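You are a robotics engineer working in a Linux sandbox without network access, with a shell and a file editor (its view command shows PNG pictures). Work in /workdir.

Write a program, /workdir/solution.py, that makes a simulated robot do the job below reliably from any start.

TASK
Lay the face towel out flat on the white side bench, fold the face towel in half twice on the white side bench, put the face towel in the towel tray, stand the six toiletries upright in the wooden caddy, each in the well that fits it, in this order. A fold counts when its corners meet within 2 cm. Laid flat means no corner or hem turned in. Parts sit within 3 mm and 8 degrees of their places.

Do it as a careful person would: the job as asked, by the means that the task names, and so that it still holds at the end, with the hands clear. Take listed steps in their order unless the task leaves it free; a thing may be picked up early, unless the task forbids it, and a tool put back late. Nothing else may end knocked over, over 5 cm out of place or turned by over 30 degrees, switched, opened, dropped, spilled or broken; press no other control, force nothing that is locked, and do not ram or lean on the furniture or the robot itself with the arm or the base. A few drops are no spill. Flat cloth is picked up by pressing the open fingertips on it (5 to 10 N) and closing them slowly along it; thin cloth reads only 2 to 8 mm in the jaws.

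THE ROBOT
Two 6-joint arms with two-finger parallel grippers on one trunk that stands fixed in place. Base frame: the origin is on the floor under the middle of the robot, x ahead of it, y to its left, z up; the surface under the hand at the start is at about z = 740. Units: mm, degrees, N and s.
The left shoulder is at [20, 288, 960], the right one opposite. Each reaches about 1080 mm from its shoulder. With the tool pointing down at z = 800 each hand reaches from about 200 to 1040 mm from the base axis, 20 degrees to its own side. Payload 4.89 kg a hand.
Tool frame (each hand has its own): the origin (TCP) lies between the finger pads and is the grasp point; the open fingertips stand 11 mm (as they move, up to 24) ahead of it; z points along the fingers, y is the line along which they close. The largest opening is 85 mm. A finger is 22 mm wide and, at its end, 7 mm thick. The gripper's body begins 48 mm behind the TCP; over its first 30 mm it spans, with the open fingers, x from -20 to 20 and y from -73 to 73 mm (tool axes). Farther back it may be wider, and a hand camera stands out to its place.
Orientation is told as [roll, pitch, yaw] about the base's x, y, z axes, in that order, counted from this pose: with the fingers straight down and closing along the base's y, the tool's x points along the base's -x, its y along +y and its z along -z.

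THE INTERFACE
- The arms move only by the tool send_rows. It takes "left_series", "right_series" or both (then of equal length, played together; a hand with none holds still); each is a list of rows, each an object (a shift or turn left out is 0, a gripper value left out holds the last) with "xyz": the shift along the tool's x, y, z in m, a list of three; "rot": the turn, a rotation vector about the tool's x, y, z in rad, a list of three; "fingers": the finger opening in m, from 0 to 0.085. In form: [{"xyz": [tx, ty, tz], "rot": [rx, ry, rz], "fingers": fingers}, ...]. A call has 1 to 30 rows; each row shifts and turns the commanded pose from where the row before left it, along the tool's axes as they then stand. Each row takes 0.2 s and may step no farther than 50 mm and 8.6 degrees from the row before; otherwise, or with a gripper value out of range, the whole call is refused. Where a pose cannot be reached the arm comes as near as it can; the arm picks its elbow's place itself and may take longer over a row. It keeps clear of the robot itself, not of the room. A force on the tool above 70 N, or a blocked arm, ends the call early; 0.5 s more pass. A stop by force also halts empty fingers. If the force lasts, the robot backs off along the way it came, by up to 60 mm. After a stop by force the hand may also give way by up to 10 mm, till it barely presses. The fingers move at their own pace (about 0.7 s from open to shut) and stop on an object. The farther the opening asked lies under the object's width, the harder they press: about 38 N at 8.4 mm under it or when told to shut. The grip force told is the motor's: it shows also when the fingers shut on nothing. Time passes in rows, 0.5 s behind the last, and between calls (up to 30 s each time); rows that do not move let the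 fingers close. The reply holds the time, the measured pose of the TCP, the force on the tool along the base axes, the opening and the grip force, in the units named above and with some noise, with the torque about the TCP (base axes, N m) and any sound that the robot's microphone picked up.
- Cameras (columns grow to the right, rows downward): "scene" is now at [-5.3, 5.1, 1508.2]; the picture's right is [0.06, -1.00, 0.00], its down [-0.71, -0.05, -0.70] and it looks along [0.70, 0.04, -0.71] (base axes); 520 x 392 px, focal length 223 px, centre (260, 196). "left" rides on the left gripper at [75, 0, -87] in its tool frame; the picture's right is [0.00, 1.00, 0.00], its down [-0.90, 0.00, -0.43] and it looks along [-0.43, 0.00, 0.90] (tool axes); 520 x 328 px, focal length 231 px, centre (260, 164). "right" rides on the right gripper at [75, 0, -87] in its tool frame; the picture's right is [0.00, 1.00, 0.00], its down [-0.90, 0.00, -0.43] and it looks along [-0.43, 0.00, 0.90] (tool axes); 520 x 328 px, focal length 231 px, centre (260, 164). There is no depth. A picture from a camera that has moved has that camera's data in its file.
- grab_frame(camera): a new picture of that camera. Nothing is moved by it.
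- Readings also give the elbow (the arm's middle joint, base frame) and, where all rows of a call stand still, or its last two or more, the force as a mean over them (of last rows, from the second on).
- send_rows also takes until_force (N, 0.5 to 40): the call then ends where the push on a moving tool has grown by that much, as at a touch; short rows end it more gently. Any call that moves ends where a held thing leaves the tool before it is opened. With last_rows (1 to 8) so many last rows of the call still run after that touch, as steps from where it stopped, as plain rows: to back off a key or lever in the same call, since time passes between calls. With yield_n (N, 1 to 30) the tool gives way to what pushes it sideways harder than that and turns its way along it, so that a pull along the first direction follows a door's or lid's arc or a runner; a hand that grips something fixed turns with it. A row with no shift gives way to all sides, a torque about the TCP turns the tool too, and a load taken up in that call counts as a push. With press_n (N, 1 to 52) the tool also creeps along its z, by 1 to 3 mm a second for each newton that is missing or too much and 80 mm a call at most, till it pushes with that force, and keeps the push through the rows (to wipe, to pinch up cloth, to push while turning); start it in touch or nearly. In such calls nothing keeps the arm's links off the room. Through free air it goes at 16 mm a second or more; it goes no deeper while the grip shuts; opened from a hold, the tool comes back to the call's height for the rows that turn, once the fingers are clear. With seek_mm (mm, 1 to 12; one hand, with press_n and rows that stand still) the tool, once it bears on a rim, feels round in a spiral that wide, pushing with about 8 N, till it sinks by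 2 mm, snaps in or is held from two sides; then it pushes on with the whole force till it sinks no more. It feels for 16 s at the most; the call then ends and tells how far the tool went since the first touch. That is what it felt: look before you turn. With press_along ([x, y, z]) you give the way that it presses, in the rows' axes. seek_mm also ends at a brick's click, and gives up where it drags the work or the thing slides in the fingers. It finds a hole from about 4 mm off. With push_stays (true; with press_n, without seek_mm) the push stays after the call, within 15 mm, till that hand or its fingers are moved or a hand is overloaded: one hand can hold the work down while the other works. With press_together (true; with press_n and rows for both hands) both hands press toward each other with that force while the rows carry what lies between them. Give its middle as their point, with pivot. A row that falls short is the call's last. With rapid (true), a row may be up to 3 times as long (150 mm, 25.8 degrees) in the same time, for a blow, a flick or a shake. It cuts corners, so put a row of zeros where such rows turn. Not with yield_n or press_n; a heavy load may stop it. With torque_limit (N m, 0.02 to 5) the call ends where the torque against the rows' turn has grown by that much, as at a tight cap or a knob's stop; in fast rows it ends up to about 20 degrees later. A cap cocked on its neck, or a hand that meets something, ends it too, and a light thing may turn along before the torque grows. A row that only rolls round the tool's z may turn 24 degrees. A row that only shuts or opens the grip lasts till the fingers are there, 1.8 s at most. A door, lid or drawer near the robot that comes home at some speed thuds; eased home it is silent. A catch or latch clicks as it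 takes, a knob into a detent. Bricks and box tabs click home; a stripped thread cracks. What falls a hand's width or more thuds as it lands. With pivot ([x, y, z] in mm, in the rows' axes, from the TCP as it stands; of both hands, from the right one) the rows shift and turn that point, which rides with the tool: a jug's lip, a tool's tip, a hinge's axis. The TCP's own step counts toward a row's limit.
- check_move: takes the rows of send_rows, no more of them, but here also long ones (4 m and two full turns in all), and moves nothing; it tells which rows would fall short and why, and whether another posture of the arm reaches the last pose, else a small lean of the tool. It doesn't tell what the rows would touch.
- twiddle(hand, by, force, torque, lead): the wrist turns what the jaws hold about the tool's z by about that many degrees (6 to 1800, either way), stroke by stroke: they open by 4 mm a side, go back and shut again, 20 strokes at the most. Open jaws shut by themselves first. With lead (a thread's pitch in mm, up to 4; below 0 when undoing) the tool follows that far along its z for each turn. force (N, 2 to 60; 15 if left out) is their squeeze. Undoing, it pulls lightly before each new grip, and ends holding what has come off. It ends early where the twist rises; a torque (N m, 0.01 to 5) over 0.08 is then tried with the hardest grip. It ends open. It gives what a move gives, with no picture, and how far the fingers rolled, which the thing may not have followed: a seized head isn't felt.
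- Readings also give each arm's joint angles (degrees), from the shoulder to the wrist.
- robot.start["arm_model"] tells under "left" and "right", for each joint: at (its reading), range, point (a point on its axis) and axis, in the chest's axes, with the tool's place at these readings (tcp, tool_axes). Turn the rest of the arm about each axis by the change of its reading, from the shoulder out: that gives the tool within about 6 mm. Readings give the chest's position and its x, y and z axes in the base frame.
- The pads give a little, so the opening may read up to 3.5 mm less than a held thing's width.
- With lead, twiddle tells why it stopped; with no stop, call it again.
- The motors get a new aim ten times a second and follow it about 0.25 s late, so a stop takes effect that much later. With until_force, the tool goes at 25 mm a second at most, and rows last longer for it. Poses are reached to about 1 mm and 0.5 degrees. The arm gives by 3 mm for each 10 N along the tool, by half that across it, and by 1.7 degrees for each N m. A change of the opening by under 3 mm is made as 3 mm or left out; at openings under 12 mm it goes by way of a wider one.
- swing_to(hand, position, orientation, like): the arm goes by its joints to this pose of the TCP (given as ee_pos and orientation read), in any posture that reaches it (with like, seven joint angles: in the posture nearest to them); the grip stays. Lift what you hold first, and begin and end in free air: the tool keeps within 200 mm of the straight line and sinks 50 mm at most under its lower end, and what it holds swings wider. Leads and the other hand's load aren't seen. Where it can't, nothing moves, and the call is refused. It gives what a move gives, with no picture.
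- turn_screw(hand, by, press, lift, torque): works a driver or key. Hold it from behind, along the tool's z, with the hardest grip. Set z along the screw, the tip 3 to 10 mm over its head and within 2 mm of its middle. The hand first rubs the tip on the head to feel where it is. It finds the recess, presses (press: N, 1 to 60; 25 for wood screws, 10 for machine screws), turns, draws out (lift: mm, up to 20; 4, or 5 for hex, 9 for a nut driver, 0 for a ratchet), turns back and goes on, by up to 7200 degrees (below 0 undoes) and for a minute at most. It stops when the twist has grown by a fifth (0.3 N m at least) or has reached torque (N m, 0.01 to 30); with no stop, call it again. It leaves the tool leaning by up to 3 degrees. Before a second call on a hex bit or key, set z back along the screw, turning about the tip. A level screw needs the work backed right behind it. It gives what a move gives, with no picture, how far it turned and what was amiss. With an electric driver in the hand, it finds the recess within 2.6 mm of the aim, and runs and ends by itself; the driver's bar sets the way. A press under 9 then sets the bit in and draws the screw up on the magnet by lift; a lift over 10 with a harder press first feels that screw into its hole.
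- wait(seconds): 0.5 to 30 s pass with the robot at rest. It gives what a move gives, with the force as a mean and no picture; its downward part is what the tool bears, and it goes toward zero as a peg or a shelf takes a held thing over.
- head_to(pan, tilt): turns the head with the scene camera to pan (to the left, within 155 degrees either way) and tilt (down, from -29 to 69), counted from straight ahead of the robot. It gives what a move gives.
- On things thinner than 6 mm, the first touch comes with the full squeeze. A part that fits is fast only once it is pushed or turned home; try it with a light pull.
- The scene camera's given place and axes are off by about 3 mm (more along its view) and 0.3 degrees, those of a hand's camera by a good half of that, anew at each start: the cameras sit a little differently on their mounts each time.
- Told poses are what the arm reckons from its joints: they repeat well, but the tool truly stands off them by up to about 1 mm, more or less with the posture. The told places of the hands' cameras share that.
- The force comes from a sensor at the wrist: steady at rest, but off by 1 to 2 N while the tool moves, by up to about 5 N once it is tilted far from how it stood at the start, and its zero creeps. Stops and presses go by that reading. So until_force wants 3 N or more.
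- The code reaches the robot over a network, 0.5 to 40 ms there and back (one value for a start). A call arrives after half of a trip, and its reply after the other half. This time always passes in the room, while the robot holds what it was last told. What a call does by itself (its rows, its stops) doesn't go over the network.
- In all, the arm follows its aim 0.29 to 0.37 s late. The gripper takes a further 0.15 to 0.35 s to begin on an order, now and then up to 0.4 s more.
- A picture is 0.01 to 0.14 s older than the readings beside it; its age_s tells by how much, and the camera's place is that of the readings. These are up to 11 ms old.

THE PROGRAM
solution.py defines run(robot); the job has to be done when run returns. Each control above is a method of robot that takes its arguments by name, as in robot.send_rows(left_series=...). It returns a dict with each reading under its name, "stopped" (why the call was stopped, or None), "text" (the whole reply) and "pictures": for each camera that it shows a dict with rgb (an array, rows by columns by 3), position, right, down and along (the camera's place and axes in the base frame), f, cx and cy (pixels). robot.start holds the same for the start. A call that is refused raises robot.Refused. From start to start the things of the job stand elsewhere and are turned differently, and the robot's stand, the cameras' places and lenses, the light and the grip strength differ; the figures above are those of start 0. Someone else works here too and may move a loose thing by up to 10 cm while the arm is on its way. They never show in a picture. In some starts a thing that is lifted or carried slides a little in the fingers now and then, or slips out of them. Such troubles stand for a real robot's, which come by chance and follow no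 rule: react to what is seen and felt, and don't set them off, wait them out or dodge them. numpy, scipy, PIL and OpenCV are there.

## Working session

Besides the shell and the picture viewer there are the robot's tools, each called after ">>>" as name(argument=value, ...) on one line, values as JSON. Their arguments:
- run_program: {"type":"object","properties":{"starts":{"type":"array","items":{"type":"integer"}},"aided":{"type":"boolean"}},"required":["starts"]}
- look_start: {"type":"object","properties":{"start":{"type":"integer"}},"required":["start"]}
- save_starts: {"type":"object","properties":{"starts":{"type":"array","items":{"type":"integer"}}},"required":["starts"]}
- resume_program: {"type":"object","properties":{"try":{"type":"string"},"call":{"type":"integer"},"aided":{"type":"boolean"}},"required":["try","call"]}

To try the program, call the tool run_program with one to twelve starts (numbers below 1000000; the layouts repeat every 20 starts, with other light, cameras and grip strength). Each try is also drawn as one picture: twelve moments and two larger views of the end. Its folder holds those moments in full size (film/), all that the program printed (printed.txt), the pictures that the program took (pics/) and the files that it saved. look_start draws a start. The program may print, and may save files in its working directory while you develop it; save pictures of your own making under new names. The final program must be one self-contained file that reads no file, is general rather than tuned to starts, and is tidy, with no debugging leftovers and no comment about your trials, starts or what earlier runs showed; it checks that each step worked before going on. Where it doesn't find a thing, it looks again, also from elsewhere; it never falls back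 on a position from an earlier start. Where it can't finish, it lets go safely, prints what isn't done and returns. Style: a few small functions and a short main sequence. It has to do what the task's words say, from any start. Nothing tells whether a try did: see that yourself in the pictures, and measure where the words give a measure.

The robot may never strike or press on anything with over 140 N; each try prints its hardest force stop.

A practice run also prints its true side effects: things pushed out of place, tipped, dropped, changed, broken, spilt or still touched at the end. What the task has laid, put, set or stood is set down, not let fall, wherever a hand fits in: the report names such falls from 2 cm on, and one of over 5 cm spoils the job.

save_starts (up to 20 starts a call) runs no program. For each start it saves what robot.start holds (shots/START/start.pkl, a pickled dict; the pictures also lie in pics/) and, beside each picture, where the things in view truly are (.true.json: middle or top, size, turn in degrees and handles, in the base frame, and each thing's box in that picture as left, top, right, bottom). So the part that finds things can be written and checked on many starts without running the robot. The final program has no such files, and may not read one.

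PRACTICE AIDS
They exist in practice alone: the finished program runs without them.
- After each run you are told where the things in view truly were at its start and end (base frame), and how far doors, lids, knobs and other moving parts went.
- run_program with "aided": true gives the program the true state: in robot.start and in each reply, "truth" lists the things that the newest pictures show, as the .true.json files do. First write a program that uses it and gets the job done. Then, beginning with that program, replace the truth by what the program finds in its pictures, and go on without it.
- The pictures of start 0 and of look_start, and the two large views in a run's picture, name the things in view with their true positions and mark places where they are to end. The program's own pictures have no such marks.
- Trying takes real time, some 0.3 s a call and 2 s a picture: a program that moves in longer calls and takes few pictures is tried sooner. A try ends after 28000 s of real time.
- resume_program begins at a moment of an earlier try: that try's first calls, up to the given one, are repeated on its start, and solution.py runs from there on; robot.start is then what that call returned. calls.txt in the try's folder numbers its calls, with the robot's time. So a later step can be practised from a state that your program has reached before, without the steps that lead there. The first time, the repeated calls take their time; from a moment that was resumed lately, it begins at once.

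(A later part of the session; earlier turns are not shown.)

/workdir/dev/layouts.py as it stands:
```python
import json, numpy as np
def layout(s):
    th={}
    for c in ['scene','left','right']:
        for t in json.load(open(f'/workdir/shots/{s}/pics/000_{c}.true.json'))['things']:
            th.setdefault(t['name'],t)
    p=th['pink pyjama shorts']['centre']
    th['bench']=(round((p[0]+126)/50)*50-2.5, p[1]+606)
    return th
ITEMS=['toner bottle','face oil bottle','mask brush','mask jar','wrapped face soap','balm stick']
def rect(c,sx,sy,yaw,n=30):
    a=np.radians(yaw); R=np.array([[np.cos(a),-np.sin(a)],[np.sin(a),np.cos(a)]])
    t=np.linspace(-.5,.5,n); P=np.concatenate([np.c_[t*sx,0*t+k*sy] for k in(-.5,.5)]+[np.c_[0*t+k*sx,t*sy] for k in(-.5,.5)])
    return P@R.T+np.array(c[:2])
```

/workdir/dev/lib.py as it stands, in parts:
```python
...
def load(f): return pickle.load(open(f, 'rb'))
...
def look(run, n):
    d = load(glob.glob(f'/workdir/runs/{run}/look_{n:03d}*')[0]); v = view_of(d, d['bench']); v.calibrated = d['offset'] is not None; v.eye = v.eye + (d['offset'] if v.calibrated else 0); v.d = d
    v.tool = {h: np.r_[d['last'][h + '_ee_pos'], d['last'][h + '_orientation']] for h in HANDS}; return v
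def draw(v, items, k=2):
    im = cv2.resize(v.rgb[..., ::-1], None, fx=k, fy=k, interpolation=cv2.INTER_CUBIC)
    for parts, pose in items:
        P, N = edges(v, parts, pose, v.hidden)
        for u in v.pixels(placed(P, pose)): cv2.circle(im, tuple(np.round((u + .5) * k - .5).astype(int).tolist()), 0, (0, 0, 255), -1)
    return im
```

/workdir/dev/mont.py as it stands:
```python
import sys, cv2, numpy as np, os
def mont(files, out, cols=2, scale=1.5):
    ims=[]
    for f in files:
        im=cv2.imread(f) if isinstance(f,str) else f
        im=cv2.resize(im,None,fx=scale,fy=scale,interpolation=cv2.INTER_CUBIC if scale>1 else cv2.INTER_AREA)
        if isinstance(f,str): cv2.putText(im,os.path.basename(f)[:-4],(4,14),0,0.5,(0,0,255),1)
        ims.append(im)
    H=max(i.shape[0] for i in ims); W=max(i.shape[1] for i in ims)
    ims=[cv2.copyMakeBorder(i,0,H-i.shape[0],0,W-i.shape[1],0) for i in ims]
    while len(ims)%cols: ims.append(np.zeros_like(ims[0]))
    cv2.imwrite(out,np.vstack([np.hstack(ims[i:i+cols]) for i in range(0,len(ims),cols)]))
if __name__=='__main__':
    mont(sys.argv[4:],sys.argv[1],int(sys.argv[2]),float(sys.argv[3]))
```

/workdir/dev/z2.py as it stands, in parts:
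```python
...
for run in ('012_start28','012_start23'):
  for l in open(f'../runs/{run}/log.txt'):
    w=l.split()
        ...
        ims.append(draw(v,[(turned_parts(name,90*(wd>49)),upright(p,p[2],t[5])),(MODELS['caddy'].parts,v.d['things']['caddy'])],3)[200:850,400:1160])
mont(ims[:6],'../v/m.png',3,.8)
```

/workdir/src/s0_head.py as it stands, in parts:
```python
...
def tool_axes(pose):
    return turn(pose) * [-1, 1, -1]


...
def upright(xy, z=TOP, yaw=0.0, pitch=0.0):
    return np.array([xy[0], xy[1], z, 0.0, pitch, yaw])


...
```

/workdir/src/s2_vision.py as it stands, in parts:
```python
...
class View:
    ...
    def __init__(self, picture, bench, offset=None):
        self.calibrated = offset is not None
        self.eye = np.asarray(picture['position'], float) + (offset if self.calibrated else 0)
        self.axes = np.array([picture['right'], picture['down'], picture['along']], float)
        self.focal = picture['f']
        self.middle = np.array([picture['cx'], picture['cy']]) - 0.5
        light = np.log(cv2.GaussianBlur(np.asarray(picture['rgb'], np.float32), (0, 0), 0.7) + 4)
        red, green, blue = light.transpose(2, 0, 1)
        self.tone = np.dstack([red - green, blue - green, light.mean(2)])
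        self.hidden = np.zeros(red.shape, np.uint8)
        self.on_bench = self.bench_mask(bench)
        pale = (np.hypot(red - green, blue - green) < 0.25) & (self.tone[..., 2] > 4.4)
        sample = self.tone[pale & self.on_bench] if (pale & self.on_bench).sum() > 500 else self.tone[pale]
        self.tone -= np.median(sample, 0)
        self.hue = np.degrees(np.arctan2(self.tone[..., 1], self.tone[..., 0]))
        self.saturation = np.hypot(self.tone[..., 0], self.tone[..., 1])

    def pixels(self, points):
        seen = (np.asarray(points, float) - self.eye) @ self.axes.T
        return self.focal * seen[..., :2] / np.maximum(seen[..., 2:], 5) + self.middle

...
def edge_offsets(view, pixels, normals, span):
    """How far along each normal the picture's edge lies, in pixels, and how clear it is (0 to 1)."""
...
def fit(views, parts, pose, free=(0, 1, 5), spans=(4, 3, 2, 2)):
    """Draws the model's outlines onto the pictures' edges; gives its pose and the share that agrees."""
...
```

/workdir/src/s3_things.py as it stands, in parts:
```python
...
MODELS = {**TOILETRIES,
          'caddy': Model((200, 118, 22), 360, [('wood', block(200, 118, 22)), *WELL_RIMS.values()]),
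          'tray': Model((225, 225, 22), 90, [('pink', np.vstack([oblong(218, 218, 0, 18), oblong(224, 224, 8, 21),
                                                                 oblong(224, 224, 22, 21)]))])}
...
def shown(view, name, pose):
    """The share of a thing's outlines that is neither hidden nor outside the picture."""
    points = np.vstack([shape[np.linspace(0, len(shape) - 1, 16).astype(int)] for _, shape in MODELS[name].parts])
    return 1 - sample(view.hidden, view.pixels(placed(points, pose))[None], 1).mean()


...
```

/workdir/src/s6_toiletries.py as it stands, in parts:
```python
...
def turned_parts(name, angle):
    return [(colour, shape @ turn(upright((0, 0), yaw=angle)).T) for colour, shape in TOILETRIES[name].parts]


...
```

>>> run_program(starts=[41,42,44,45,48,49,50,57], aided=true)

```text
start 41: the program ran to its end; ended at 160 s after 129 calls; force stops 0; side effects: none; picture: runs/013_start41/film.png
truly, at the start (base frame, mm): face towel middle [647.0, -55.0, 763.0], its own corners [[729.0, 26.0, 744.0], [657.0, -91.0, 743.0], [708.0, -101.0, 743.0], [542.0, 57.0, 744.0]], 24% lying open; towel tray top [763.0, 239.0, 744.0], turned -86.0 degrees; wooden caddy middle [826.0, -278.0, 751.0], turned -109.0 degrees; toner bottle middle [567.0, -400.0, 782.0], turned -86.0 degrees; face oil bottle middle [489.0, -520.0, 777.0], turned 83.0 degrees; mask brush middle [531.0, -474.0, 779.0], turned 2.0 degrees; mask jar middle [691.0, -459.0, 758.0], turned -110.0 degrees; wrapped face soap middle [611.0, -318.0, 759.0], turned -40.0 degrees; balm stick middle [578.0, -456.0, 767.0], turned 165.0 degrees; pink pyjama shorts middle [571.0, -666.0, 781.0], its own corners (two of the hem, then the upper outer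 ends) [[527.0, -651.0, 745.0], [535.0, -762.0, 746.0], [648.0, -766.0, 745.0], [671.0, -637.0, 747.0]], the middle of its top edge [600.0, -732.0, 745.0], 17% lying open; washing basket middle [575.0, -686.0, 780.0], turned -90.0 degrees; towel tray middle [763.0, 239.0, 751.0], turned -86.0 degrees
truly, at the end (base frame, mm): face towel middle [647.0, -55.0, 763.0], its own corners [[729.0, 26.0, 744.0], [657.0, -91.0, 743.0], [708.0, -101.0, 743.0], [542.0, 57.0, 744.0]], 24% lying open; towel tray top [763.0, 239.0, 744.0], turned -86.0 degrees; wooden caddy middle [826.0, -278.0, 751.0], turned -109.0 degrees; toner bottle middle [877.0, -223.0, 791.0], turned -131.0 degrees; face oil bottle middle [857.0, -286.0, 786.0], turned 161.0 degrees; mask brush middle [835.0, -350.0, 788.0], turned 17.0 degrees; mask jar middle [822.0, -211.0, 767.0], turned -110.0 degrees; wrapped face soap middle [798.0, -275.0, 768.0], turned 71.0 degrees; balm stick middle [778.0, -336.0, 776.0], turned 165.0 degrees
truly, parts that move: door lever turns from 0 (shut) to 40 (open) degrees: -0 at the start, -0 to -0 on the way, -0 at the end; brown carton left top flap turns from 90 (shut) to 0 (open) degrees: 0 at the start, 0 to 0 on the way, 0 at the end; brown carton left wall turns from 90 (shut) to 0 (open) degrees: 2 at the start, 2 to 2 on the way, 2 at the end; brown carton front top flap turns from 90 (shut) to 0 (open) degrees: 0 at the start, 0 to 0 on the way, 0 at the end; brown carton front bottom flap turns from 90 (shut) to 0 (open) degrees: 0 at the start, 0 to 0 on the way, 0 at the end; brown carton left bottom flap turns from 90 (shut) to 0 (open) degrees: 0 at the start, 0 to 0 on the way, 0 at the end

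start 42: the program crashed; ended at 189 s after 157 calls; force stops 5, the hardest at 78 N; side effects: none; picture: runs/013_start42/film.png
truly, at the start (base frame, mm): face towel middle [673.0, 178.0, 763.0], its own corners [[779.0, 213.0, 745.0], [672.0, 140.0, 742.0], [728.0, 100.0, 743.0], [589.0, 313.0, 743.0]], 25% lying open; white side bench top [748.0, 140.0, 740.0], turned 90.0 degrees; towel tray top [778.0, 455.0, 744.0], turned -93.0 degrees; wooden caddy middle [822.0, -114.0, 751.0], turned -1.0 degrees; toner bottle middle [638.0, -86.0, 782.0], turned 65.0 degrees; face oil bottle middle [556.0, -306.0, 777.0], turned 68.0 degrees; mask brush middle [609.0, -277.0, 779.0], turned -56.0 degrees; mask jar middle [659.0, -193.0, 758.0], turned -21.0 degrees; wrapped face soap middle [884.0, -232.0, 759.0], turned -162.0 degrees; balm stick middle [538.0, -173.0, 767.0], turned 66.0 degrees; towel tray middle [778.0, 455.0, 751.0], turned -93.0 degrees; pink pyjama shorts middle [621.0, -466.0, 781.0], its own corners (two of the hem, then the upper outer ends) [[577.0, -451.0, 745.0], [585.0, -562.0, 746.0], [698.0, -566.0, 745.0], [720.0, -437.0, 747.0]], the middle of its top edge [649.0, -532.0, 745.0], 17% lying open; washing basket middle [625.0, -486.0, 780.0], turned -90.0 degrees
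truly, at the end (base frame, mm): face towel middle [673.0, 178.0, 763.0], its own corners [[779.0, 213.0, 745.0], [672.0, 140.0, 742.0], [728.0, 100.0, 743.0], [589.0, 313.0, 743.0]], 25% lying open; white side bench top [748.0, 140.0, 740.0], turned 90.0 degrees; towel tray top [778.0, 455.0, 744.0], turned -93.0 degrees; wooden caddy middle [826.0, -114.0, 751.0], turned -1.0 degrees; toner bottle middle [785.0, -94.0, 780.0], turned 63.0 degrees; face oil bottle middle [826.0, -82.0, 786.0], turned 179.0 degrees; mask brush middle [642.0, -266.0, 752.0], turned -70.0 degrees; mask jar middle [764.0, -140.0, 767.0], turned -22.0 degrees; wrapped face soap middle [831.0, -140.0, 768.0], turned 179.0 degrees; balm stick middle [897.0, -142.0, 776.0], turned 65.0 degrees; towel tray middle [778.0, 455.0, 751.0], turned -93.0 degrees; pink pyjama shorts middle [621.0, -466.0, 781.0], its own corners (two of the hem, then the upper outer ends) [[577.0, -451.0, 745.0], [585.0, -562.0, 746.0], [698.0, -566.0, 745.0], [720.0, -437.0, 747.0]], the middle of its top edge [649.0, -532.0, 745.0], 17% lying open; washing basket middle [625.0, -486.0, 780.0], turned -90.0 degrees
truly, parts that move: light switch rocker turns from -7 (shut) to 7 (open) degrees: 7 at the start, 7 to 7 on the way, 7 at the end; brown carton left wall turns from 90 (shut) to 0 (open) degrees: 2 at the start, 2 to 2 on the way, 2 at the end; brown carton left bottom flap turns from 90 (shut) to 0 (open) degrees: 0 at the start, 0 to 0 on the way, 0 at the end; brown carton left top flap turns from 90 (shut) to 0 (open) degrees: 0 at the start, 0 to 0 on the way, 0 at the end
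Traceback (most recent call last):
  File "solution.py", line 782, in run
    fill_caddy(rig)
    ~~~~~~~~~~^^^^^
  File "solution.py", line 757, in fill_caddy
    name = max(left, key=lambda name: min(plan(rig, name)[0], 4) - 0.01 * TOILETRIES[name].size[2])
ValueError: max() iterable argument is empty

start 44: the program ran to its end; ended at 153 s after 121 calls; force stops 0; side effects: none; picture: runs/013_start44/film.png
truly, at the start (base frame, mm): face towel middle [739.0, -6.0, 763.0], its own corners [[849.0, 35.0, 745.0], [737.0, -40.0, 744.0], [785.0, -70.0, 751.0], [670.0, 133.0, 743.0]], 23% lying open; towel tray top [831.0, 294.0, 744.0], turned -89.0 degrees; wooden caddy middle [852.0, -219.0, 751.0], turned 82.0 degrees; toner bottle middle [737.0, -368.0, 782.0], turned -167.0 degrees; face oil bottle middle [600.0, -412.0, 777.0], turned 85.0 degrees; mask brush middle [716.0, -302.0, 779.0], turned -171.0 degrees; mask jar middle [551.0, -208.0, 758.0], turned 18.0 degrees; wrapped face soap middle [854.0, -399.0, 759.0], turned 85.0 degrees; balm stick middle [663.0, -462.0, 767.0], turned 125.0 degrees; towel tray middle [831.0, 294.0, 751.0], turned -89.0 degrees; pink pyjama shorts middle [621.0, -616.0, 781.0], its own corners (two of the hem, then the upper outer ends) [[577.0, -601.0, 745.0], [585.0, -712.0, 746.0], [698.0, -716.0, 745.0], [720.0, -587.0, 747.0]], the middle of its top edge [649.0, -682.0, 745.0], 17% lying open; washing basket middle [625.0, -636.0, 780.0], turned -90.0 degrees
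truly, at the end (base frame, mm): face towel middle [739.0, -6.0, 763.0], its own corners [[849.0, 35.0, 745.0], [737.0, -40.0, 744.0], [785.0, -70.0, 751.0], [670.0, 133.0, 743.0]], 23% lying open; white side bench top [748.0, -10.0, 740.0], turned 90.0 degrees; towel tray top [831.0, 294.0, 744.0], turned -89.0 degrees; wooden caddy middle [852.0, -219.0, 751.0], turned 82.0 degrees; toner bottle middle [812.0, -282.0, 791.0], turned -138.0 degrees; face oil bottle middle [821.0, -216.0, 786.0], turned 82.0 degrees; mask brush middle [831.0, -149.0, 788.0], turned -99.0 degrees; mask jar middle [869.0, -284.0, 767.0], turned 17.0 degrees; wrapped face soap middle [881.0, -217.0, 768.0], turned 82.0 degrees; balm stick middle [889.0, -151.0, 776.0], turned -122.0 degrees; pink pyjama shorts middle [621.0, -616.0, 781.0], its own corners (two of the hem, then the upper outer ends) [[577.0, -601.0, 745.0], [585.0, -712.0, 746.0], [698.0, -716.0, 745.0], [720.0, -587.0, 747.0]], the middle of its top edge [649.0, -682.0, 745.0], 17% lying open; washing basket middle [625.0, -636.0, 780.0], turned -90.0 degrees
truly, parts that move: brown carton left wall turns from 90 (shut) to 0 (open) degrees: 2 at the start, 2 to 2 on the way, 2 at the end; brown carton left bottom flap turns from 90 (shut) to 0 (open) degrees: 0 at the start, 0 to 0 on the way, 0 at the end

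start 45: the program ran to its end; ended at 147 s after 115 calls; force stops 0; side effects: none; picture: runs/013_start45/film.png
truly, at the start (base frame, mm): face towel middle [722.0, 146.0, 764.0], its own corners [[765.0, 256.0, 743.0], [738.0, 124.0, 742.0], [797.0, 161.0, 753.0], [582.0, 192.0, 743.0]], 23% lying open; white side bench top [797.0, 90.0, 740.0], turned 90.0 degrees; towel tray top [852.0, 427.0, 744.0], turned -95.0 degrees; wooden caddy middle [861.0, -177.0, 751.0], turned 47.0 degrees; toner bottle middle [629.0, -190.0, 782.0], turned 90.0 degrees; face oil bottle middle [668.0, -247.0, 777.0], turned -163.0 degrees; mask brush middle [893.0, -328.0, 779.0], turned 154.0 degrees; mask jar middle [729.0, -344.0, 758.0], turned 43.0 degrees; wrapped face soap middle [604.0, -323.0, 759.0], turned 164.0 degrees; balm stick middle [618.0, -380.0, 767.0], turned 48.0 degrees; pink pyjama shorts middle [671.0, -516.0, 781.0], its own corners (two of the hem, then the upper outer ends) [[627.0, -501.0, 745.0], [635.0, -612.0, 746.0], [748.0, -616.0, 745.0], [770.0, -487.0, 747.0]], the middle of its top edge [699.0, -582.0, 745.0], 17% lying open; washing basket middle [675.0, -536.0, 780.0], turned -90.0 degrees; towel tray middle [852.0, 427.0, 751.0], turned -95.0 degrees; light switch rocker middle [1036.0, 400.0, 1143.0], turned to 7.0 degrees (shut -7.0, open 7.0)
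truly, at the end (base frame, mm): face towel middle [722.0, 146.0, 764.0], its own corners [[765.0, 256.0, 743.0], [738.0, 124.0, 742.0], [797.0, 161.0, 753.0], [582.0, 192.0, 743.0]], 23% lying open; white side bench top [797.0, 90.0, 740.0], turned 90.0 degrees; towel tray top [852.0, 427.0, 744.0], turned -95.0 degrees; wooden caddy middle [861.0, -177.0, 751.0], turned 47.0 degrees; toner bottle middle [791.0, -207.0, 791.0], turned 91.0 degrees; face oil bottle middle [836.0, -158.0, 786.0], turned -133.0 degrees; mask brush middle [883.0, -109.0, 788.0], turned 169.0 degrees; mask jar middle [839.0, -240.0, 767.0], turned 43.0 degrees; wrapped face soap middle [885.0, -191.0, 768.0], turned -132.0 degrees; balm stick middle [929.0, -143.0, 776.0], turned 138.0 degrees; pink pyjama shorts middle [671.0, -516.0, 781.0], its own corners (two of the hem, then the upper outer ends) [[627.0, -501.0, 745.0], [635.0, -612.0, 746.0], [748.0, -616.0, 745.0], [770.0, -487.0, 747.0]], the middle of its top edge [699.0, -582.0, 745.0], 17% lying open; washing basket middle [675.0, -536.0, 780.0], turned -90.0 degrees
truly, parts that move: light switch rocker turns from -7 (shut) to 7 (open) degrees: 7 at the start, 7 to 7 on the way, 7 at the end; brown carton left top flap turns from 90 (shut) to 0 (open) degrees: 0 at the start, 0 to 0 on the way, 0 at the end; brown carton left wall turns from 90 (shut) to 0 (open) degrees: 2 at the start, 2 to 2 on the way, 2 at the end; brown carton left bottom flap turns from 90 (shut) to 0 (open) degrees: 0 at the start, 0 to 0 on the way, 0 at the end; brown carton front bottom flap turns from 90 (shut) to 0 (open) degrees: 0 at the start, 0 to 0 on the way, 0 at the end

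start 48: the program crashed; ended at 156 s after 133 calls; force stops 0; side effects: none; picture: runs/013_start48/film.png
truly, at the start (base frame, mm): face towel middle [775.0, 135.0, 766.0], its own corners [[825.0, 199.0, 778.0], [783.0, 115.0, 743.0], [836.0, 153.0, 764.0], [658.0, 213.0, 744.0]], 23% lying open; white side bench top [798.0, 90.0, 740.0], turned 90.0 degrees; towel tray top [718.0, 363.0, 744.0], turned -86.0 degrees; wooden caddy middle [902.0, -191.0, 751.0], turned 33.0 degrees; toner bottle middle [655.0, -235.0, 782.0], turned 24.0 degrees; face oil bottle middle [752.0, -140.0, 777.0], turned 67.0 degrees; mask brush middle [595.0, -255.0, 779.0], turned -64.0 degrees; mask jar middle [658.0, -133.0, 758.0], turned -148.0 degrees; wrapped face soap middle [729.0, -235.0, 759.0], turned -87.0 degrees; balm stick middle [588.0, -201.0, 767.0], turned 93.0 degrees; pink pyjama shorts middle [671.0, -516.0, 781.0], its own corners (two of the hem, then the upper outer ends) [[627.0, -501.0, 745.0], [635.0, -612.0, 746.0], [748.0, -616.0, 745.0], [770.0, -487.0, 747.0]], the middle of its top edge [699.0, -582.0, 745.0], 17% lying open; washing basket middle [675.0, -536.0, 780.0], turned -90.0 degrees; towel tray middle [718.0, 363.0, 751.0], turned -86.0 degrees
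truly, at the end (base frame, mm): face towel middle [775.0, 135.0, 766.0], its own corners [[825.0, 199.0, 778.0], [783.0, 115.0, 743.0], [836.0, 153.0, 764.0], [658.0, 213.0, 744.0]], 23% lying open; white side bench top [798.0, 90.0, 740.0], turned 90.0 degrees; towel tray top [718.0, 363.0, 744.0], turned -86.0 degrees; wooden caddy middle [902.0, -191.0, 751.0], turned 33.0 degrees; toner bottle middle [827.0, -202.0, 791.0], turned 9.0 degrees; face oil bottle middle [883.0, -166.0, 786.0], turned 124.0 degrees; mask brush middle [940.0, -129.0, 788.0], turned -64.0 degrees; mask jar middle [864.0, -248.0, 767.0], turned -147.0 degrees; wrapped face soap middle [919.0, -210.0, 781.0], turned -147.0 degrees; balm stick middle [976.0, -173.0, 776.0], turned 123.0 degrees; towel tray middle [718.0, 363.0, 751.0], turned -86.0 degrees; pink pyjama shorts middle [671.0, -516.0, 781.0], its own corners (two of the hem, then the upper outer ends) [[627.0, -501.0, 745.0], [635.0, -612.0, 746.0], [748.0, -616.0, 745.0], [770.0, -487.0, 747.0]], the middle of its top edge [699.0, -582.0, 745.0], 17% lying open; washing basket middle [675.0, -536.0, 780.0], turned -90.0 degrees
truly, parts that move: light switch rocker turns from -7 (shut) to 7 (open) degrees: 7 at the start, 7 to 7 on the way, 7 at the end; brown carton left top flap turns from 90 (shut) to 0 (open) degrees: 0 at the start, 0 to 0 on the way, 0 at the end; brown carton left wall turns from 90 (shut) to 0 (open) degrees: 2 at the start, 2 to 2 on the way, 2 at the end; door lever turns from 0 (shut) to 40 (open) degrees: -0 at the start, -0 to -0 on the way, -0 at the end
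Traceback (most recent call last):
  File "solution.py", line 782, in run
    fill_caddy(rig)
    ~~~~~~~~~~^^^^^
  File "solution.py", line 757, in fill_caddy
    name = max(left, key=lambda name: min(plan(rig, name)[0], 4) - 0.01 * TOILETRIES[name].size[2])
  File "solution.py", line 757, in <lambda>
    name = max(left, key=lambda name: min(plan(rig, name)[0], 4) - 0.01 * TOILETRIES[name].size[2])
                                          ~~~~^^^^^^^^^^^
  File "solution.py", line 623, in plan
    room = min(room, best_grasp(rig, name, seat(rig, name), width, pitch, 8)[0])
                                           ~~~~^^^^^^^^^^^
  File "solution.py", line 590, in seat
    caddy = rig.things['caddy']
            ~~~~~~~~~~^^^^^^^^^
KeyError: 'caddy'

start 49: the program ran to its end; ended at 152 s after 122 calls; force stops 0; side effects: none; picture: runs/013_start49/film.png
truly, at the start (base frame, mm): face towel middle [692.0, -16.0, 762.0], its own corners [[791.0, 45.0, 746.0], [694.0, -43.0, 743.0], [760.0, -49.0, 743.0], [599.0, 102.0, 743.0]], 24% lying open; white side bench top [747.0, 40.0, 740.0], turned 90.0 degrees; towel tray top [662.0, 314.0, 744.0], turned -90.0 degrees; wooden caddy middle [896.0, -307.0, 751.0], turned 117.0 degrees; toner bottle middle [618.0, -179.0, 782.0], turned -67.0 degrees; face oil bottle middle [652.0, -275.0, 777.0], turned -135.0 degrees; mask brush middle [587.0, -403.0, 779.0], turned 78.0 degrees; mask jar middle [583.0, -313.0, 758.0], turned 26.0 degrees; wrapped face soap middle [727.0, -381.0, 759.0], turned 16.0 degrees; balm stick middle [748.0, -222.0, 767.0], turned -11.0 degrees; pink pyjama shorts middle [621.0, -566.0, 781.0], its own corners (two of the hem, then the upper outer ends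) [[577.0, -551.0, 745.0], [585.0, -662.0, 746.0], [698.0, -666.0, 745.0], [721.0, -537.0, 747.0]], the middle of its top edge [649.0, -632.0, 745.0], 17% lying open; washing basket middle [625.0, -586.0, 780.0], turned -90.0 degrees; towel tray middle [662.0, 314.0, 751.0], turned -90.0 degrees
truly, at the end (base frame, mm): face towel middle [692.0, -16.0, 762.0], its own corners [[791.0, 45.0, 746.0], [694.0, -43.0, 743.0], [760.0, -49.0, 743.0], [599.0, 102.0, 743.0]], 24% lying open; white side bench top [747.0, 40.0, 740.0], turned 90.0 degrees; towel tray top [662.0, 314.0, 744.0], turned -90.0 degrees; wooden caddy middle [896.0, -307.0, 751.0], turned 117.0 degrees; toner bottle middle [900.0, -383.0, 791.0], turned -172.0 degrees; face oil bottle middle [869.0, -323.0, 786.0], turned -63.0 degrees; mask brush middle [839.0, -262.0, 788.0], turned 63.0 degrees; mask jar middle [949.0, -351.0, 767.0], turned 25.0 degrees; wrapped face soap middle [917.0, -290.0, 768.0], turned -63.0 degrees; balm stick middle [889.0, -231.0, 776.0], turned -41.0 degrees; pink pyjama shorts middle [621.0, -566.0, 781.0], its own corners (two of the hem, then the upper outer ends) [[577.0, -551.0, 745.0], [585.0, -662.0, 746.0], [698.0, -666.0, 745.0], [721.0, -537.0, 747.0]], the middle of its top edge [649.0, -632.0, 745.0], 17% lying open; washing basket middle [625.0, -586.0, 780.0], turned -90.0 degrees; towel tray middle [662.0, 314.0, 751.0], turned -90.0 degrees

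start 50: the program crashed; ended at 186 s after 163 calls; force stops 0; side effects: none; picture: runs/013_start50/film.png
truly, at the start (base frame, mm): face towel middle [755.0, -46.0, 762.0], its own corners [[835.0, 39.0, 744.0], [767.0, -82.0, 743.0], [831.0, -65.0, 751.0], [647.0, 58.0, 743.0]], 24% lying open; white side bench top [848.0, -60.0, 740.0], turned 90.0 degrees; towel tray top [842.0, 270.0, 744.0], turned -88.0 degrees; wooden caddy middle [968.0, -467.0, 751.0], turned 4.0 degrees; toner bottle middle [734.0, -399.0, 782.0], turned -139.0 degrees; face oil bottle middle [786.0, -501.0, 777.0], turned -141.0 degrees; mask brush middle [792.0, -250.0, 779.0], turned 4.0 degrees; mask jar middle [998.0, -251.0, 758.0], turned -150.0 degrees; wrapped face soap middle [650.0, -478.0, 759.0], turned 25.0 degrees; balm stick middle [721.0, -255.0, 767.0], turned 110.0 degrees; pink pyjama shorts middle [721.0, -666.0, 781.0], its own corners (two of the hem, then the upper outer ends) [[677.0, -651.0, 745.0], [685.0, -762.0, 746.0], [798.0, -766.0, 745.0], [821.0, -637.0, 747.0]], the middle of its top edge [750.0, -732.0, 745.0], 17% lying open
truly, at the end (base frame, mm): face towel middle [755.0, -46.0, 762.0], its own corners [[835.0, 39.0, 744.0], [767.0, -82.0, 743.0], [831.0, -65.0, 751.0], [647.0, 58.0, 743.0]], 24% lying open; white side bench top [848.0, -60.0, 740.0], turned 90.0 degrees; towel tray top [842.0, 270.0, 744.0], turned -88.0 degrees; wooden caddy middle [968.0, -468.0, 751.0], turned 4.0 degrees; toner bottle middle [897.0, -441.0, 791.0], turned 176.0 degrees; face oil bottle middle [983.0, -436.0, 780.0], turned -87.0 degrees; mask brush middle [1031.0, -432.0, 788.0], turned 5.0 degrees; mask jar middle [908.0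, -498.0, 767.0], turned -150.0 degrees; wrapped face soap middle [975.0, -494.0, 768.0], turned 4.0 degrees; balm stick middle [1042.0, -491.0, 776.0], turned 102.0 degrees; towel tray middle [842.0, 270.0, 751.0], turned -88.0 degrees; pink pyjama shorts middle [721.0, -666.0, 781.0], its own corners (two of the hem, then the upper outer ends) [[677.0, -651.0, 745.0], [685.0, -762.0, 746.0], [798.0, -766.0, 745.0], [821.0, -637.0, 747.0]], the middle of its top edge [750.0, -732.0, 745.0], 17% lying open; washing basket middle [725.0, -686.0, 780.0], turned -90.0 degrees
truly, parts that move: light switch rocker turns from -7 (shut) to 7 (open) degrees: 7 at the start, 7 to 7 on the way, 7 at the end; brown carton left top flap turns from 90 (shut) to 0 (open) degrees: 0 at the start, 0 to 0 on the way, 0 at the end; brown carton left wall turns from 90 (shut) to 0 (open) degrees: 2 at the start, 2 to 2 on the way, 2 at the end; brown carton left bottom flap turns from 90 (shut) to 0 (open) degrees: 0 at the start, 0 to 0 on the way, 0 at the end; brown carton front bottom flap turns from 90 (shut) to 0 (open) degrees: 0 at the start, 0 to 0 on the way, 0 at the end
Traceback (most recent call last):
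  File "solution.py", line 782, in run
    fill_caddy(rig)
    ~~~~~~~~~~^^^^^
  File "solution.py", line 757, in fill_caddy
    name = max(left, key=lambda name: min(plan(rig, name)[0], 4) - 0.01 * TOILETRIES[name].size[2])
ValueError: max() iterable argument is empty

start 57: the program ran to its end; ended at 165 s after 129 calls; force stops 0; side effects: none; picture: runs/013_start57/film.png
truly, at the start (base frame, mm): face towel middle [743.0, 132.0, 764.0], its own corners [[825.0, 162.0, 745.0], [747.0, 110.0, 743.0], [808.0, 108.0, 769.0], [649.0, 248.0, 744.0]], 22% lying open; towel tray top [814.0, 394.0, 744.0], turned -64.0 degrees; wooden caddy middle [903.0, -137.0, 751.0], turned -150.0 degrees; toner bottle middle [677.0, -150.0, 782.0], turned -148.0 degrees; face oil bottle middle [659.0, -361.0, 777.0], turned 102.0 degrees; mask brush middle [598.0, -128.0, 779.0], turned 133.0 degrees; mask jar middle [724.0, -230.0, 758.0], turned -33.0 degrees; wrapped face soap middle [610.0, -227.0, 759.0], turned -50.0 degrees; balm stick middle [856.0, -289.0, 767.0], turned 136.0 degrees
truly, at the end (base frame, mm): face towel middle [743.0, 132.0, 764.0], its own corners [[825.0, 162.0, 745.0], [747.0, 110.0, 743.0], [808.0, 108.0, 769.0], [649.0, 248.0, 744.0]], 22% lying open; white side bench top [797.0, 90.0, 740.0], turned 90.0 degrees; towel tray top [814.0, 394.0, 744.0], turned -64.0 degrees; wooden caddy middle [903.0, -137.0, 751.0], turned -150.0 degrees; toner bottle middle [979.0, -131.0, 791.0], turned -148.0 degrees; face oil bottle middle [921.0, -163.0, 786.0], turned -150.0 degrees; mask brush middle [862.0, -198.0, 788.0], turned 133.0 degrees; mask jar middle [944.0, -84.0, 767.0], turned -19.0 degrees; wrapped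 face soap middle [885.0, -117.0, 768.0], turned 29.0 degrees; balm stick middle [828.0, -150.0, 776.0], turned 137.0 degrees
truly, parts that move: light switch rocker turns from -7 (shut) to 7 (open) degrees: 7 at the start, 7 to 7 on the way, 7 at the end; brown carton left wall turns from 90 (shut) to 0 (open) degrees: 2 at the start, 2 to 2 on the way, 2 at the end; brown carton left bottom flap turns from 90 (shut) to 0 (open) degrees: 0 at the start, 0 to 0 on the way, 0 at the end
```

```bash
cd /workdir/runs; for s in 42 50; do echo "== $s"; grep -v -E "find|look|move None" 013_start$s/log.txt | sed 's/the commanded pose now lies.*got//; s/the force on the tool changed by as much as was asked/TOUCH/' | grep -v "travel [0-9][0-9.]* " | cut -c1-190 | awk '/plan face oil/{p=1} p' | head -30; done; grep -h calibrate 013*/log.txt
```

```text
== 42
91/134 plan face oil 7.9 28 [556,-308,783,0.00,0.00,-108]
100/145 gripped face oil 28.1
101/148 held face oil [-0.58,0.86,42.3] 0.53 free [-4.7,1.2,52.0] 4.3 0.69
107/159 hover [-1.0,-0.08,42.3] 0.20 free [-2.8,0.03,47.5] 1.5 0.39 room 9.0
110/164 move stopped in row 3 (right hand): the force on the tool passed its limit at 77 N (the readings are from after the stop); the commanded pose is now the measured one r[818,-83.0,808,
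111/166 move stopped in row 3 (right hand): TOUCH;  r[818,-83.0,790,0.00,-0.30,-0.74] r[2.4,0.72,41.3]
114/172 move stopped in row 5 (right hand): the force on the tool passed its limit at 78 N (the readings are from after the stop); the commanded pose is now the measured one r[819,-83.0,808,
115/174 move stopped in row 3 (right hand): TOUCH;  r[819,-83.0,790,0.00,-0.30,-0.74] r[2.5,1.4,41.5]
119/179 move stopped in row 5 (right hand): the force on the tool passed its limit at 76 N (the readings are from after the stop); the commanded pose is now the measured one r[817,-83.0,808,
120/182 move stopped in row 2 (right hand): TOUCH;  r[817,-83.0,790,0.00,-0.30,-0.74] r[5.4,0.40,41.3]
123/187 move stopped in row 5 (right hand): the force on the tool passed its limit at 74 N (the readings are from after the stop); the commanded pose is now the measured one r[818,-81.7,808,
124/189 move stopped in row 3 (right hand): TOUCH;  r[818,-81.7,790,0.00,-0.30,-0.74] r[4.8,0.32,41.6]
127/195 move stopped in row 5 (right hand): the force on the tool passed its limit at 75 N (the readings are from after the stop); the commanded pose is now the measured one r[818,-84.3,808,
129/197 move stopped in row 2 (right hand): TOUCH;  r[818,-84.3,790,0.00,-0.30,-0.74] r[5.3,0.72,41.5]
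129/197 inserted face oil False [5.3,-0.58,40.0] [-2.2,0.00,1.0]
142/220 plan toner bottle 8.6 36 [637,-86.3,791,0.00,0.00,0.00]
151/231 gripped toner bottle 36.0
152/233 held toner bottle [0.62,-0.42,51.6] 0.92 free [1.7,-0.53,49.3] -0.67 0.93
157/241 hover [0.49,0.09,51.6] 0.04 free [3.8,-0.16,45.6] -0.92 1.0 room 8.4
160/246 move stopped in row 4 (right hand): TOUCH;  r[758,-77.1,799,0.00,-0.40,-60.0] r[0.90,-0.48,14.5]
164/252 move stopped in row 4 (right hand): TOUCH;  r[758,-78.2,799,0.00,-0.40,-60.0] r[-0.15,-0.15,14.0]
167/257 move stopped in row 4 (right hand): TOUCH;  r[757,-76.0,799,0.00,-0.40,-60.0] r[-0.75,0.20,14.4]
170/261 move stopped in row 4 (right hand): TOUCH;  r[759,-76.5,799,0.00,-0.40,-60.0] r[0.07,0.27,14.4]
173/267 move stopped in row 4 (right hand): TOUCH;  r[757,-77.8,799,0.00,-0.40,-60.0] r[0.22,-0.23,14.4]
173/267 inserted toner bottle False [-0.90,-0.88,12.9] [0.30,0.20,1.5]
== 50
80/119 plan face oil 7.5 28 [783,-499,784,0.00,-8.0,-50.6]
88/128 gripped face oil 27.9
89/131 held face oil [2.6,-0.47,44.4] 0.60 free [0.53,-0.10,51.0] 4.3 0.78
93/139 hover [2.5,0.15,44.4] 0.71 free [0.28,-0.58,51.1] 3.8 0.72 room 9.0
96/143 move stopped in row 4 (right hand): TOUCH;  r[960,-435,792,0.00,-7.8,4.0] r[0.01,0.05,14.4]
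98/147 move stopped in row 4 (right hand): TOUCH;  r[961,-435,792,0.00,-7.8,4.0] r[-0.37,0.16,14.5]
101/153 move stopped in row 5 (right hand): TOUCH;  r[958,-435,792,0.00,-7.8,4.0] r[0.50,0.33,14.3]
105/157 move stopped in row 5 (right hand): TOUCH;  r[959,-434,792,0.00,-7.8,4.0] r[0.40,0.15,14.4]
107/161 move stopped in row 4 (right hand): TOUCH;  r[960,-437,792,0.00,-7.8,4.0] r[-0.08,-0.26,14.3]
107/161 inserted face oil False [0.01,-1.6,12.8] [0.00,0.50,-0.10]
119/180 plan mask brush 7.0 22 [786,-250,785,0.00,-16.0,0.00]
126/189 gripped mask brush 22.1
128/191 held mask brush [8.4,0.26,45.0] 0.96 free [8.5,0.27,45.0] 0.12 0.98
132/199 hover [8.5,0.33,45.0] 0.74 free [9.1,0.21,43.8] -0.45 0.74 room 8.9
136/206 move stopped in row 5 (right hand): TOUCH;  r[1026,-431,793,0.00,-15.9,0.00] r[0.51,0.06,14.2]
140/211 move stopped in row 5 (right hand): TOUCH;  r[1027,-431,793,0.00,-15.9,0.00] r[0.46,0.26,13.7]
144/219 move stopped in row 8 (right hand): TOUCH;  r[1025,-431,793,0.00,-15.9,0.00] r[0.56,-0.14,1.5]
144/219 inserted mask brush True [-0.69,-0.14,0.00] [0.10,0.20,-0.10]
156/239 plan toner bottle 8.6 36 [733,-399,791,0.00,0.00,0.00]
163/249 gripped toner bottle 35.9
164/251 held toner bottle [-0.66,0.00,50.9] 0.95 free [0.33,-0.01,48.8] -0.54 0.99
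168/258 hover [-0.50,-0.48,50.9] 0.77 free [0.61,-0.48,48.8] 0.19 1.0 room 8.6
172/264 inserted toner bottle True [0.64,0.06,-0.20] [-0.50,0.30,2.6]
21/32 calibrate [1.7,0.28,-4.5,827,-278] [0.04,-0.09,0.03,-0.14,0.08,0.28,0.10,0.01,-0.31]
29/42 calibrate [1.6,-0.76,-2.1,821,-114] [-0.09,0.07,-0.21,0.18,-0.00,0.02,-0.09,-0.07,0.19]
18/28 calibrate [-1.6,-1.3,-3.7,852,-218] [0.03,-0.20,-0.03,-0.24,0.22,0.36,0.20,-0.02,-0.33]
22/28 calibrate [-0.95,-0.51,-2.6,861,-177] [0.01,-0.03,0.06,-0.04,0.03,-0.00,0.03,-0.00,-0.06]
17/24 calibrate [-2.1,0.14,-2.5,902,-190] [0.02,-0.03,0.35,-0.06,0.02,0.13,0.04,0.01,-0.49]
19/29 calibrate [-1.2,1.6,-0.53,896,-308] [0.14,0.02,-0.27,-0.17,-0.16,0.34,0.02,0.14,-0.07]
18/25 calibrate [-0.13,0.47,-1.1,967,-467] [-0.08,0.04,0.04,0.14,0.02,-0.02,-0.06,-0.06,-0.02]
21/30 calibrate [0.50,2.7,-2.1,904,-137] [0.06,-0.05,0.08,-0.12,0.01,0.06,0.07,0.04,-0.14]
```

View /workdir/runs/013_start42/film.png

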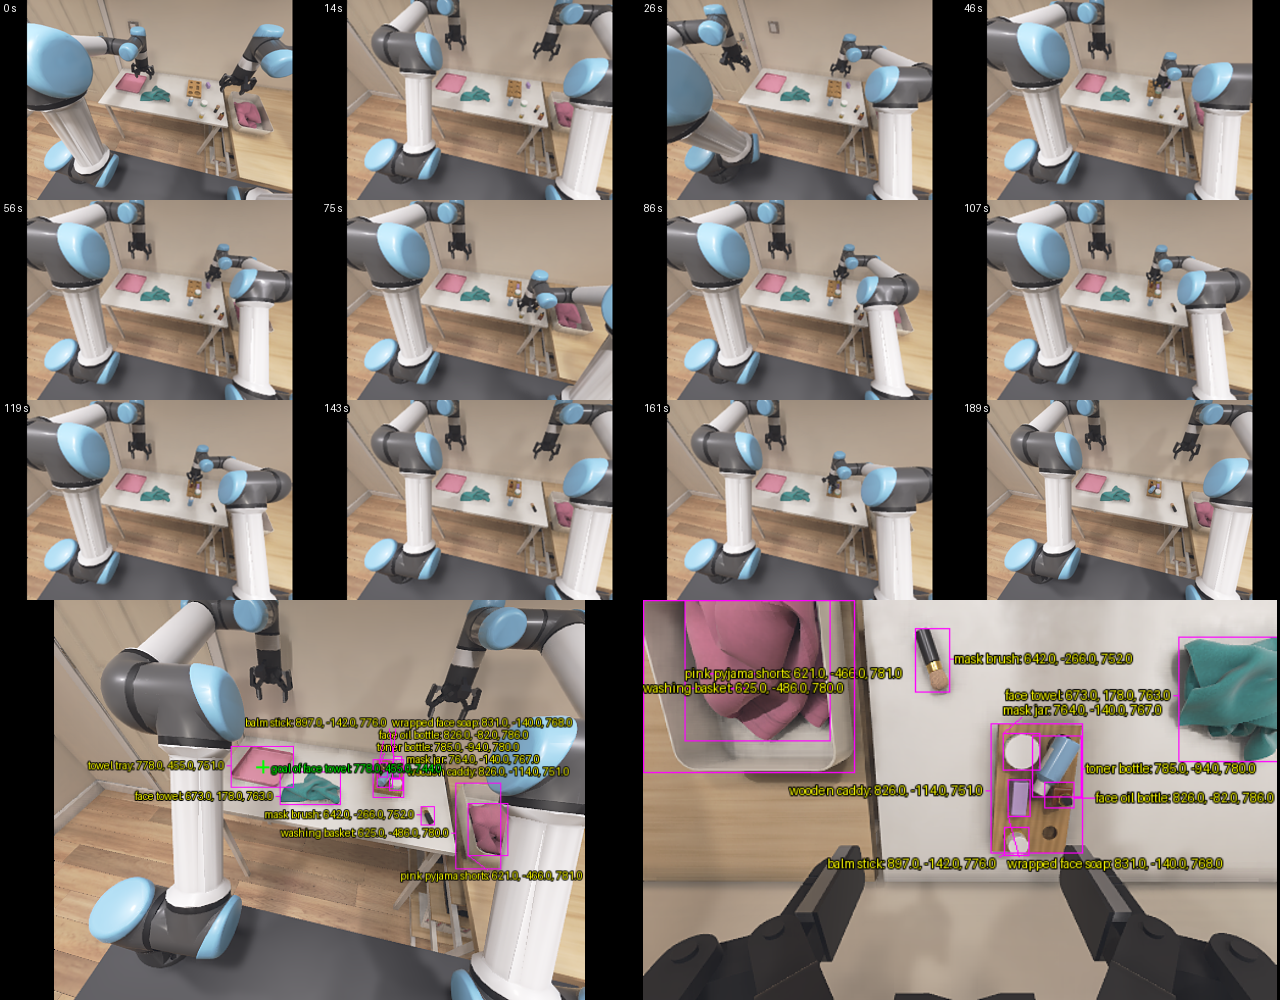

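```bash
cd /workdir/dev; cat > z3.py <<'EOF'
from lib import *
import re
for run in sorted(glob.glob('../runs/013*')):
    r=run.split('/')[-1]; s=int(r.split('start')[1])%20; out=[]
    for n in (1,2):
        v=look(r,n); b=layout(s)['bench']; P=np.c_[np.full(200,b[0]-242.5),b[1]+np.linspace(-490,490,200),np.full(200,740)]
        u=v.pixels(P); ok=(u[:,0]>5)&(u[:,0]<515)&(u[:,1]>8); u=u[ok]; N=np.tile([0,1.],(len(u),1)); m,w=edge_offsets(v,u,N,4); x=(u[:,0]-260)/231
        for _ in range(5): c=np.polyfit(x,m,2,w=w); w=w*(abs(np.polyval(c,x)-m)<1.0)
        out.append('row %d bow %.2f f %.0f'%(u[:,1].mean(),c[0],v.focal))
    print(r,out)
ims=[]
for run,name in (('013_start42','face oil'),('013_start50','face oil'),('013_start48','face soap')):
  for l in open(f'../runs/{run}/log.txt'):
    w=l.split()
    if w[1]=='look': n=int(w[2])
    if w[1]=='gripped': cur=' '.join(w[2:4]); wd=float(w[4])
    if w[1] in('held','hover') and cur==name:
        held=eval(w[4 if w[1]=='held' else 2]); v=look(run,n); t=v.tool['right']; p=t[:3]+tool_axes(t)@held; print(run,n,l.strip())
        ims.append(draw(v,[(turned_parts(name,90*(wd>49)),upright(p,p[2],t[5]))]+([(MODELS['caddy'].parts,v.d['things']['caddy'])] if 'caddy' in v.d['things'] else []),3)[200:950,400:1160])
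mont(ims[:6],'../v/m.png',6,.42)
EOF
python3 z3.py
```

```text
013_start41 ['row 31 bow -0.21 f 231', 'row 30 bow 0.02 f 231']
013_start42 ['row 51 bow -0.04 f 231', 'row 51 bow -0.40 f 231']
013_start44 ['row 18 bow 0.14 f 231', 'row 18 bow 0.03 f 231']
013_start45 ['row 50 bow 0.29 f 231', 'row 51 bow -0.09 f 231']
013_start48 ['row 10 bow 0.58 f 231', 'row 10 bow 6.12 f 231']
013_start49 ['row 42 bow -0.04 f 231', 'row 44 bow -0.42 f 231']
013_start50 ['row 59 bow -0.13 f 231', 'row 60 bow -0.14 f 231']
013_start57 ['row 49 bow -0.27 f 231', 'row 48 bow -0.83 f 231']
013_start42 26 101/148 held face oil [-0.58,0.86,42.3] 0.53 free [-4.7,1.2,52.0] 4.3 0.69
013_start42 27 107/159 hover [-1.0,-0.08,42.3] 0.20 free [-2.8,0.03,47.5] 1.5 0.39 room 9.0
013_start50 18 89/131 held face oil [2.6,-0.47,44.4] 0.60 free [0.53,-0.10,51.0] 4.3 0.78
013_start50 19 93/139 hover [2.5,0.15,44.4] 0.71 free [0.28,-0.58,51.1] 3.8 0.72 room 9.0
013_start48 24 122/180 held face soap [0.09,0.98,39.9] 0.96 free [0.81,1.1,38.2] -1.5 1.0
013_start48 25 127/189 hover [0.89,0.45,39.9] 0.78 free [1.9,0.31,37.5] -2.0 1.0 room 2.8
```

View /workdir/v/m.png

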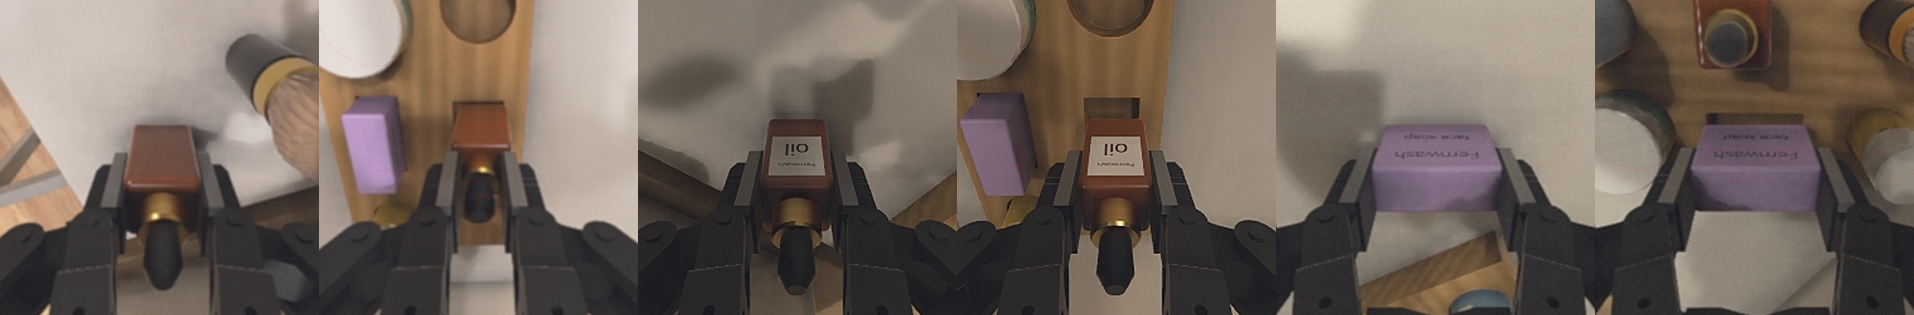

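```bash
cd /workdir/dev; cat > z4.py <<'EOF'
from lib import *
np.set_printoptions(precision=1)
for run in sorted(glob.glob('../runs/013*')):
    r=run.split('/')[-1]; s=int(r.split('start')[1])%20; out=[]; c=layout(s)['wooden caddy']; p0=None
    for n in range(2,14):
        v=look(r,n)
        if v.d['pic']['position'][1]>v.tool['right'][1]+150: continue
        if v.calibrated: v.eye=v.eye-v.d['offset']
        p0=upright(c['centre'],740,c['yaw'])
        if shown(v,'caddy',p0)<.7: continue
        p,a=fit([v],MODELS['caddy'].parts,p0,(0,1,2,5),(6,4,3,2,2))
        if a>.7: out.append('%d:%.1f'%(v.eye[2]-762,p[2]-740))
    print(r,*out)
    rows=[]
    for l in open(run+'/log.txt'):
        w=l.split()
        if w[1]=='look': n=int(w[2])
        if w[1]=='held': nm=w[3] if w[2] in('mask','face') else w[2]; a=np.r_[eval(w[7]),float(w[8])]; two=np.array(eval(w[4])); w0=look(r,n).d['last']['right_gripper_width']
        if w[1]=='hover': b=np.r_[eval(w[5]),float(w[6])]; rows.append('%s d%s w%.1f'%(nm,str((b-a)[[0,2,3]]).replace('  ',' '),look(r,n).d['last']['right_gripper_width']-w0))
    print('     ',' | '.join(rows))
EOF
python3 z4.py; python3 -c "
import pickle
for s in range(0,20,3):
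    p=pickle.load(open(f'../shots/{s}/start.pkl','rb'))['pictures']; print([round(p[c]['f'],2) for c in p],end=' ')"; grep -c TOUCH\\\|asked ../runs/013*/log.txt
```

```text
013_start41 416:-8.5 416:-8.7 416:-7.4 225:-4.5 224:-4.7 225:-4.1
      jar d[ 1.2 -1.6 1. ] w0.0 | soap d[ 2.5 -2.9 3.2] w0.0 | balm d[ 1.4 -0.6 1.3] w0.0 | oil d[-0.2 2.6 1.6] w0.0 | brush d[-1.1 3.4 1.2] w0.0 | toner d[ 0.6 -1.5 -1.9] w0.0
013_start42 417:-7.3 416:-6.4 417:-5.0 416:-4.8 224:-1.8 224:-2.1 224:-2.3
      jar d[ 1.3 -2.1 1.3] w0.0 | soap d[ 2.2 -4.1 1.4] w0.0 | balm d[1.4 1.4 2.2] w0.0 | oil d[ 1.9 -4.5 -2.8] w-10.1 | toner d[ 2.1 -3.7 -0.2] w0.0
013_start44 416:-8.9 415:-9.6 416:-7.4 224:-3.6 224:-4.1 225:-3.3 139:-2.9
      jar d[ 1.6 -1.4 1.4] w0.0 | soap d[ 1.9 -3.8 0.7] w0.0 | balm d[ 4.3 -7.2 -0. ] w-0.3 | oil d[ 2.5 -4. -0.3] w0.0 | brush d[ 4.2 -7.9 -1.9] w0.0 | toner d[ 2.6 0. -0.1] w-0.4
013_start45 416:-6.6 416:-6.3 413:-5.6 225:-2.7 224:-2.6 224:-2.6
      jar d[ 1.1 -0.7 0.8] w0.0 | soap d[ 2.4 -2.5 5. ] w0.0 | balm d[ 4.6 -8.9 -1.2] w0.0 | oil d[-6. 15.1 7.1] w0.0 | brush d[ 0.4 -0.5 0. ] w0.0 | toner d[ 1.9 -2.6 -0.9] w0.0
013_start48 417:-6.2 416:-6.8 226:-2.8 225:-2.6 225:-2.0
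      jar d[ 1.1 -0.8 0.9] w0.0 | balm d[ 2. -2.4 1. ] w0.0 | oil d[-0.2 -0.9 -0.9] w0.0 | brush d[0.1 0.2 0.2] w0.0 | toner d[ 1.1 -1.1 0.2] w0.0 | soap d[ 1.1 -0.7 -0.5] w0.0
013_start49 416:-4.4 416:-4.8 224:-0.3 224:-0.9 224:-0.4 121:-0.1
      jar d[ 0.4 -0.6 0.8] w0.0 | soap d[ 1.4 -2.5 2.8] w0.0 | balm d[ 2.3 -2.5 1.1] w0.0 | oil d[-4.1 12.1 5. ] w0.0 | brush d[-1.3 3.9 1.9] w0.0 | toner d[-0. -0.7 0.3] w0.0
013_start50 416:-4.8 221:-1.2 216:-1.1 222:-1.1
      jar d[ 0.3 -0.1 0.4] w0.0 | soap d[ 2.8 -2.4 7.2] w0.0 | balm d[ 0.9 -0.5 0.8] w-0.4 | oil d[-0.2 0.1 -0.5] w0.0 | brush d[ 0.6 -1.2 -0.6] w0.0 | toner d[0.3 0. 0.7] w0.0
013_start57 415:-6.9 417:-5.9 410:-4.3 225:-2.3 223:-2.2 223:-1.9
      jar d[ 0.8 -0.7 0.6] w0.0 | soap d[ 1.1 -1.7 0.5] w0.0 | balm d[ 4.9 -7.3 -0.6] w0.0 | oil d[ 1.9 -5.4 -2.8] w0.0 | brush d[ 1.1 -0.4 0.8] w0.0 | toner d[0.3 0.8 1. ] w0.0
[222.8, 231.3, 231.3] [261.0, 231.3, 231.3] [196.4, 231.3, 231.3] [229.5, 231.3, 231.3] [243.7, 231.3, 231.3] [268.4, 231.3, 231.3] [242.3, 231.3, 231.3] ../runs/013_start41/log.txt:9
../runs/013_start42/log.txt:13
../runs/013_start44/log.txt:6
../runs/013_start45/log.txt:3
../runs/013_start48/log.txt:8
../runs/013_start49/log.txt:6
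../runs/013_start50/log.txt:8
../runs/013_start57/log.txt:9
```

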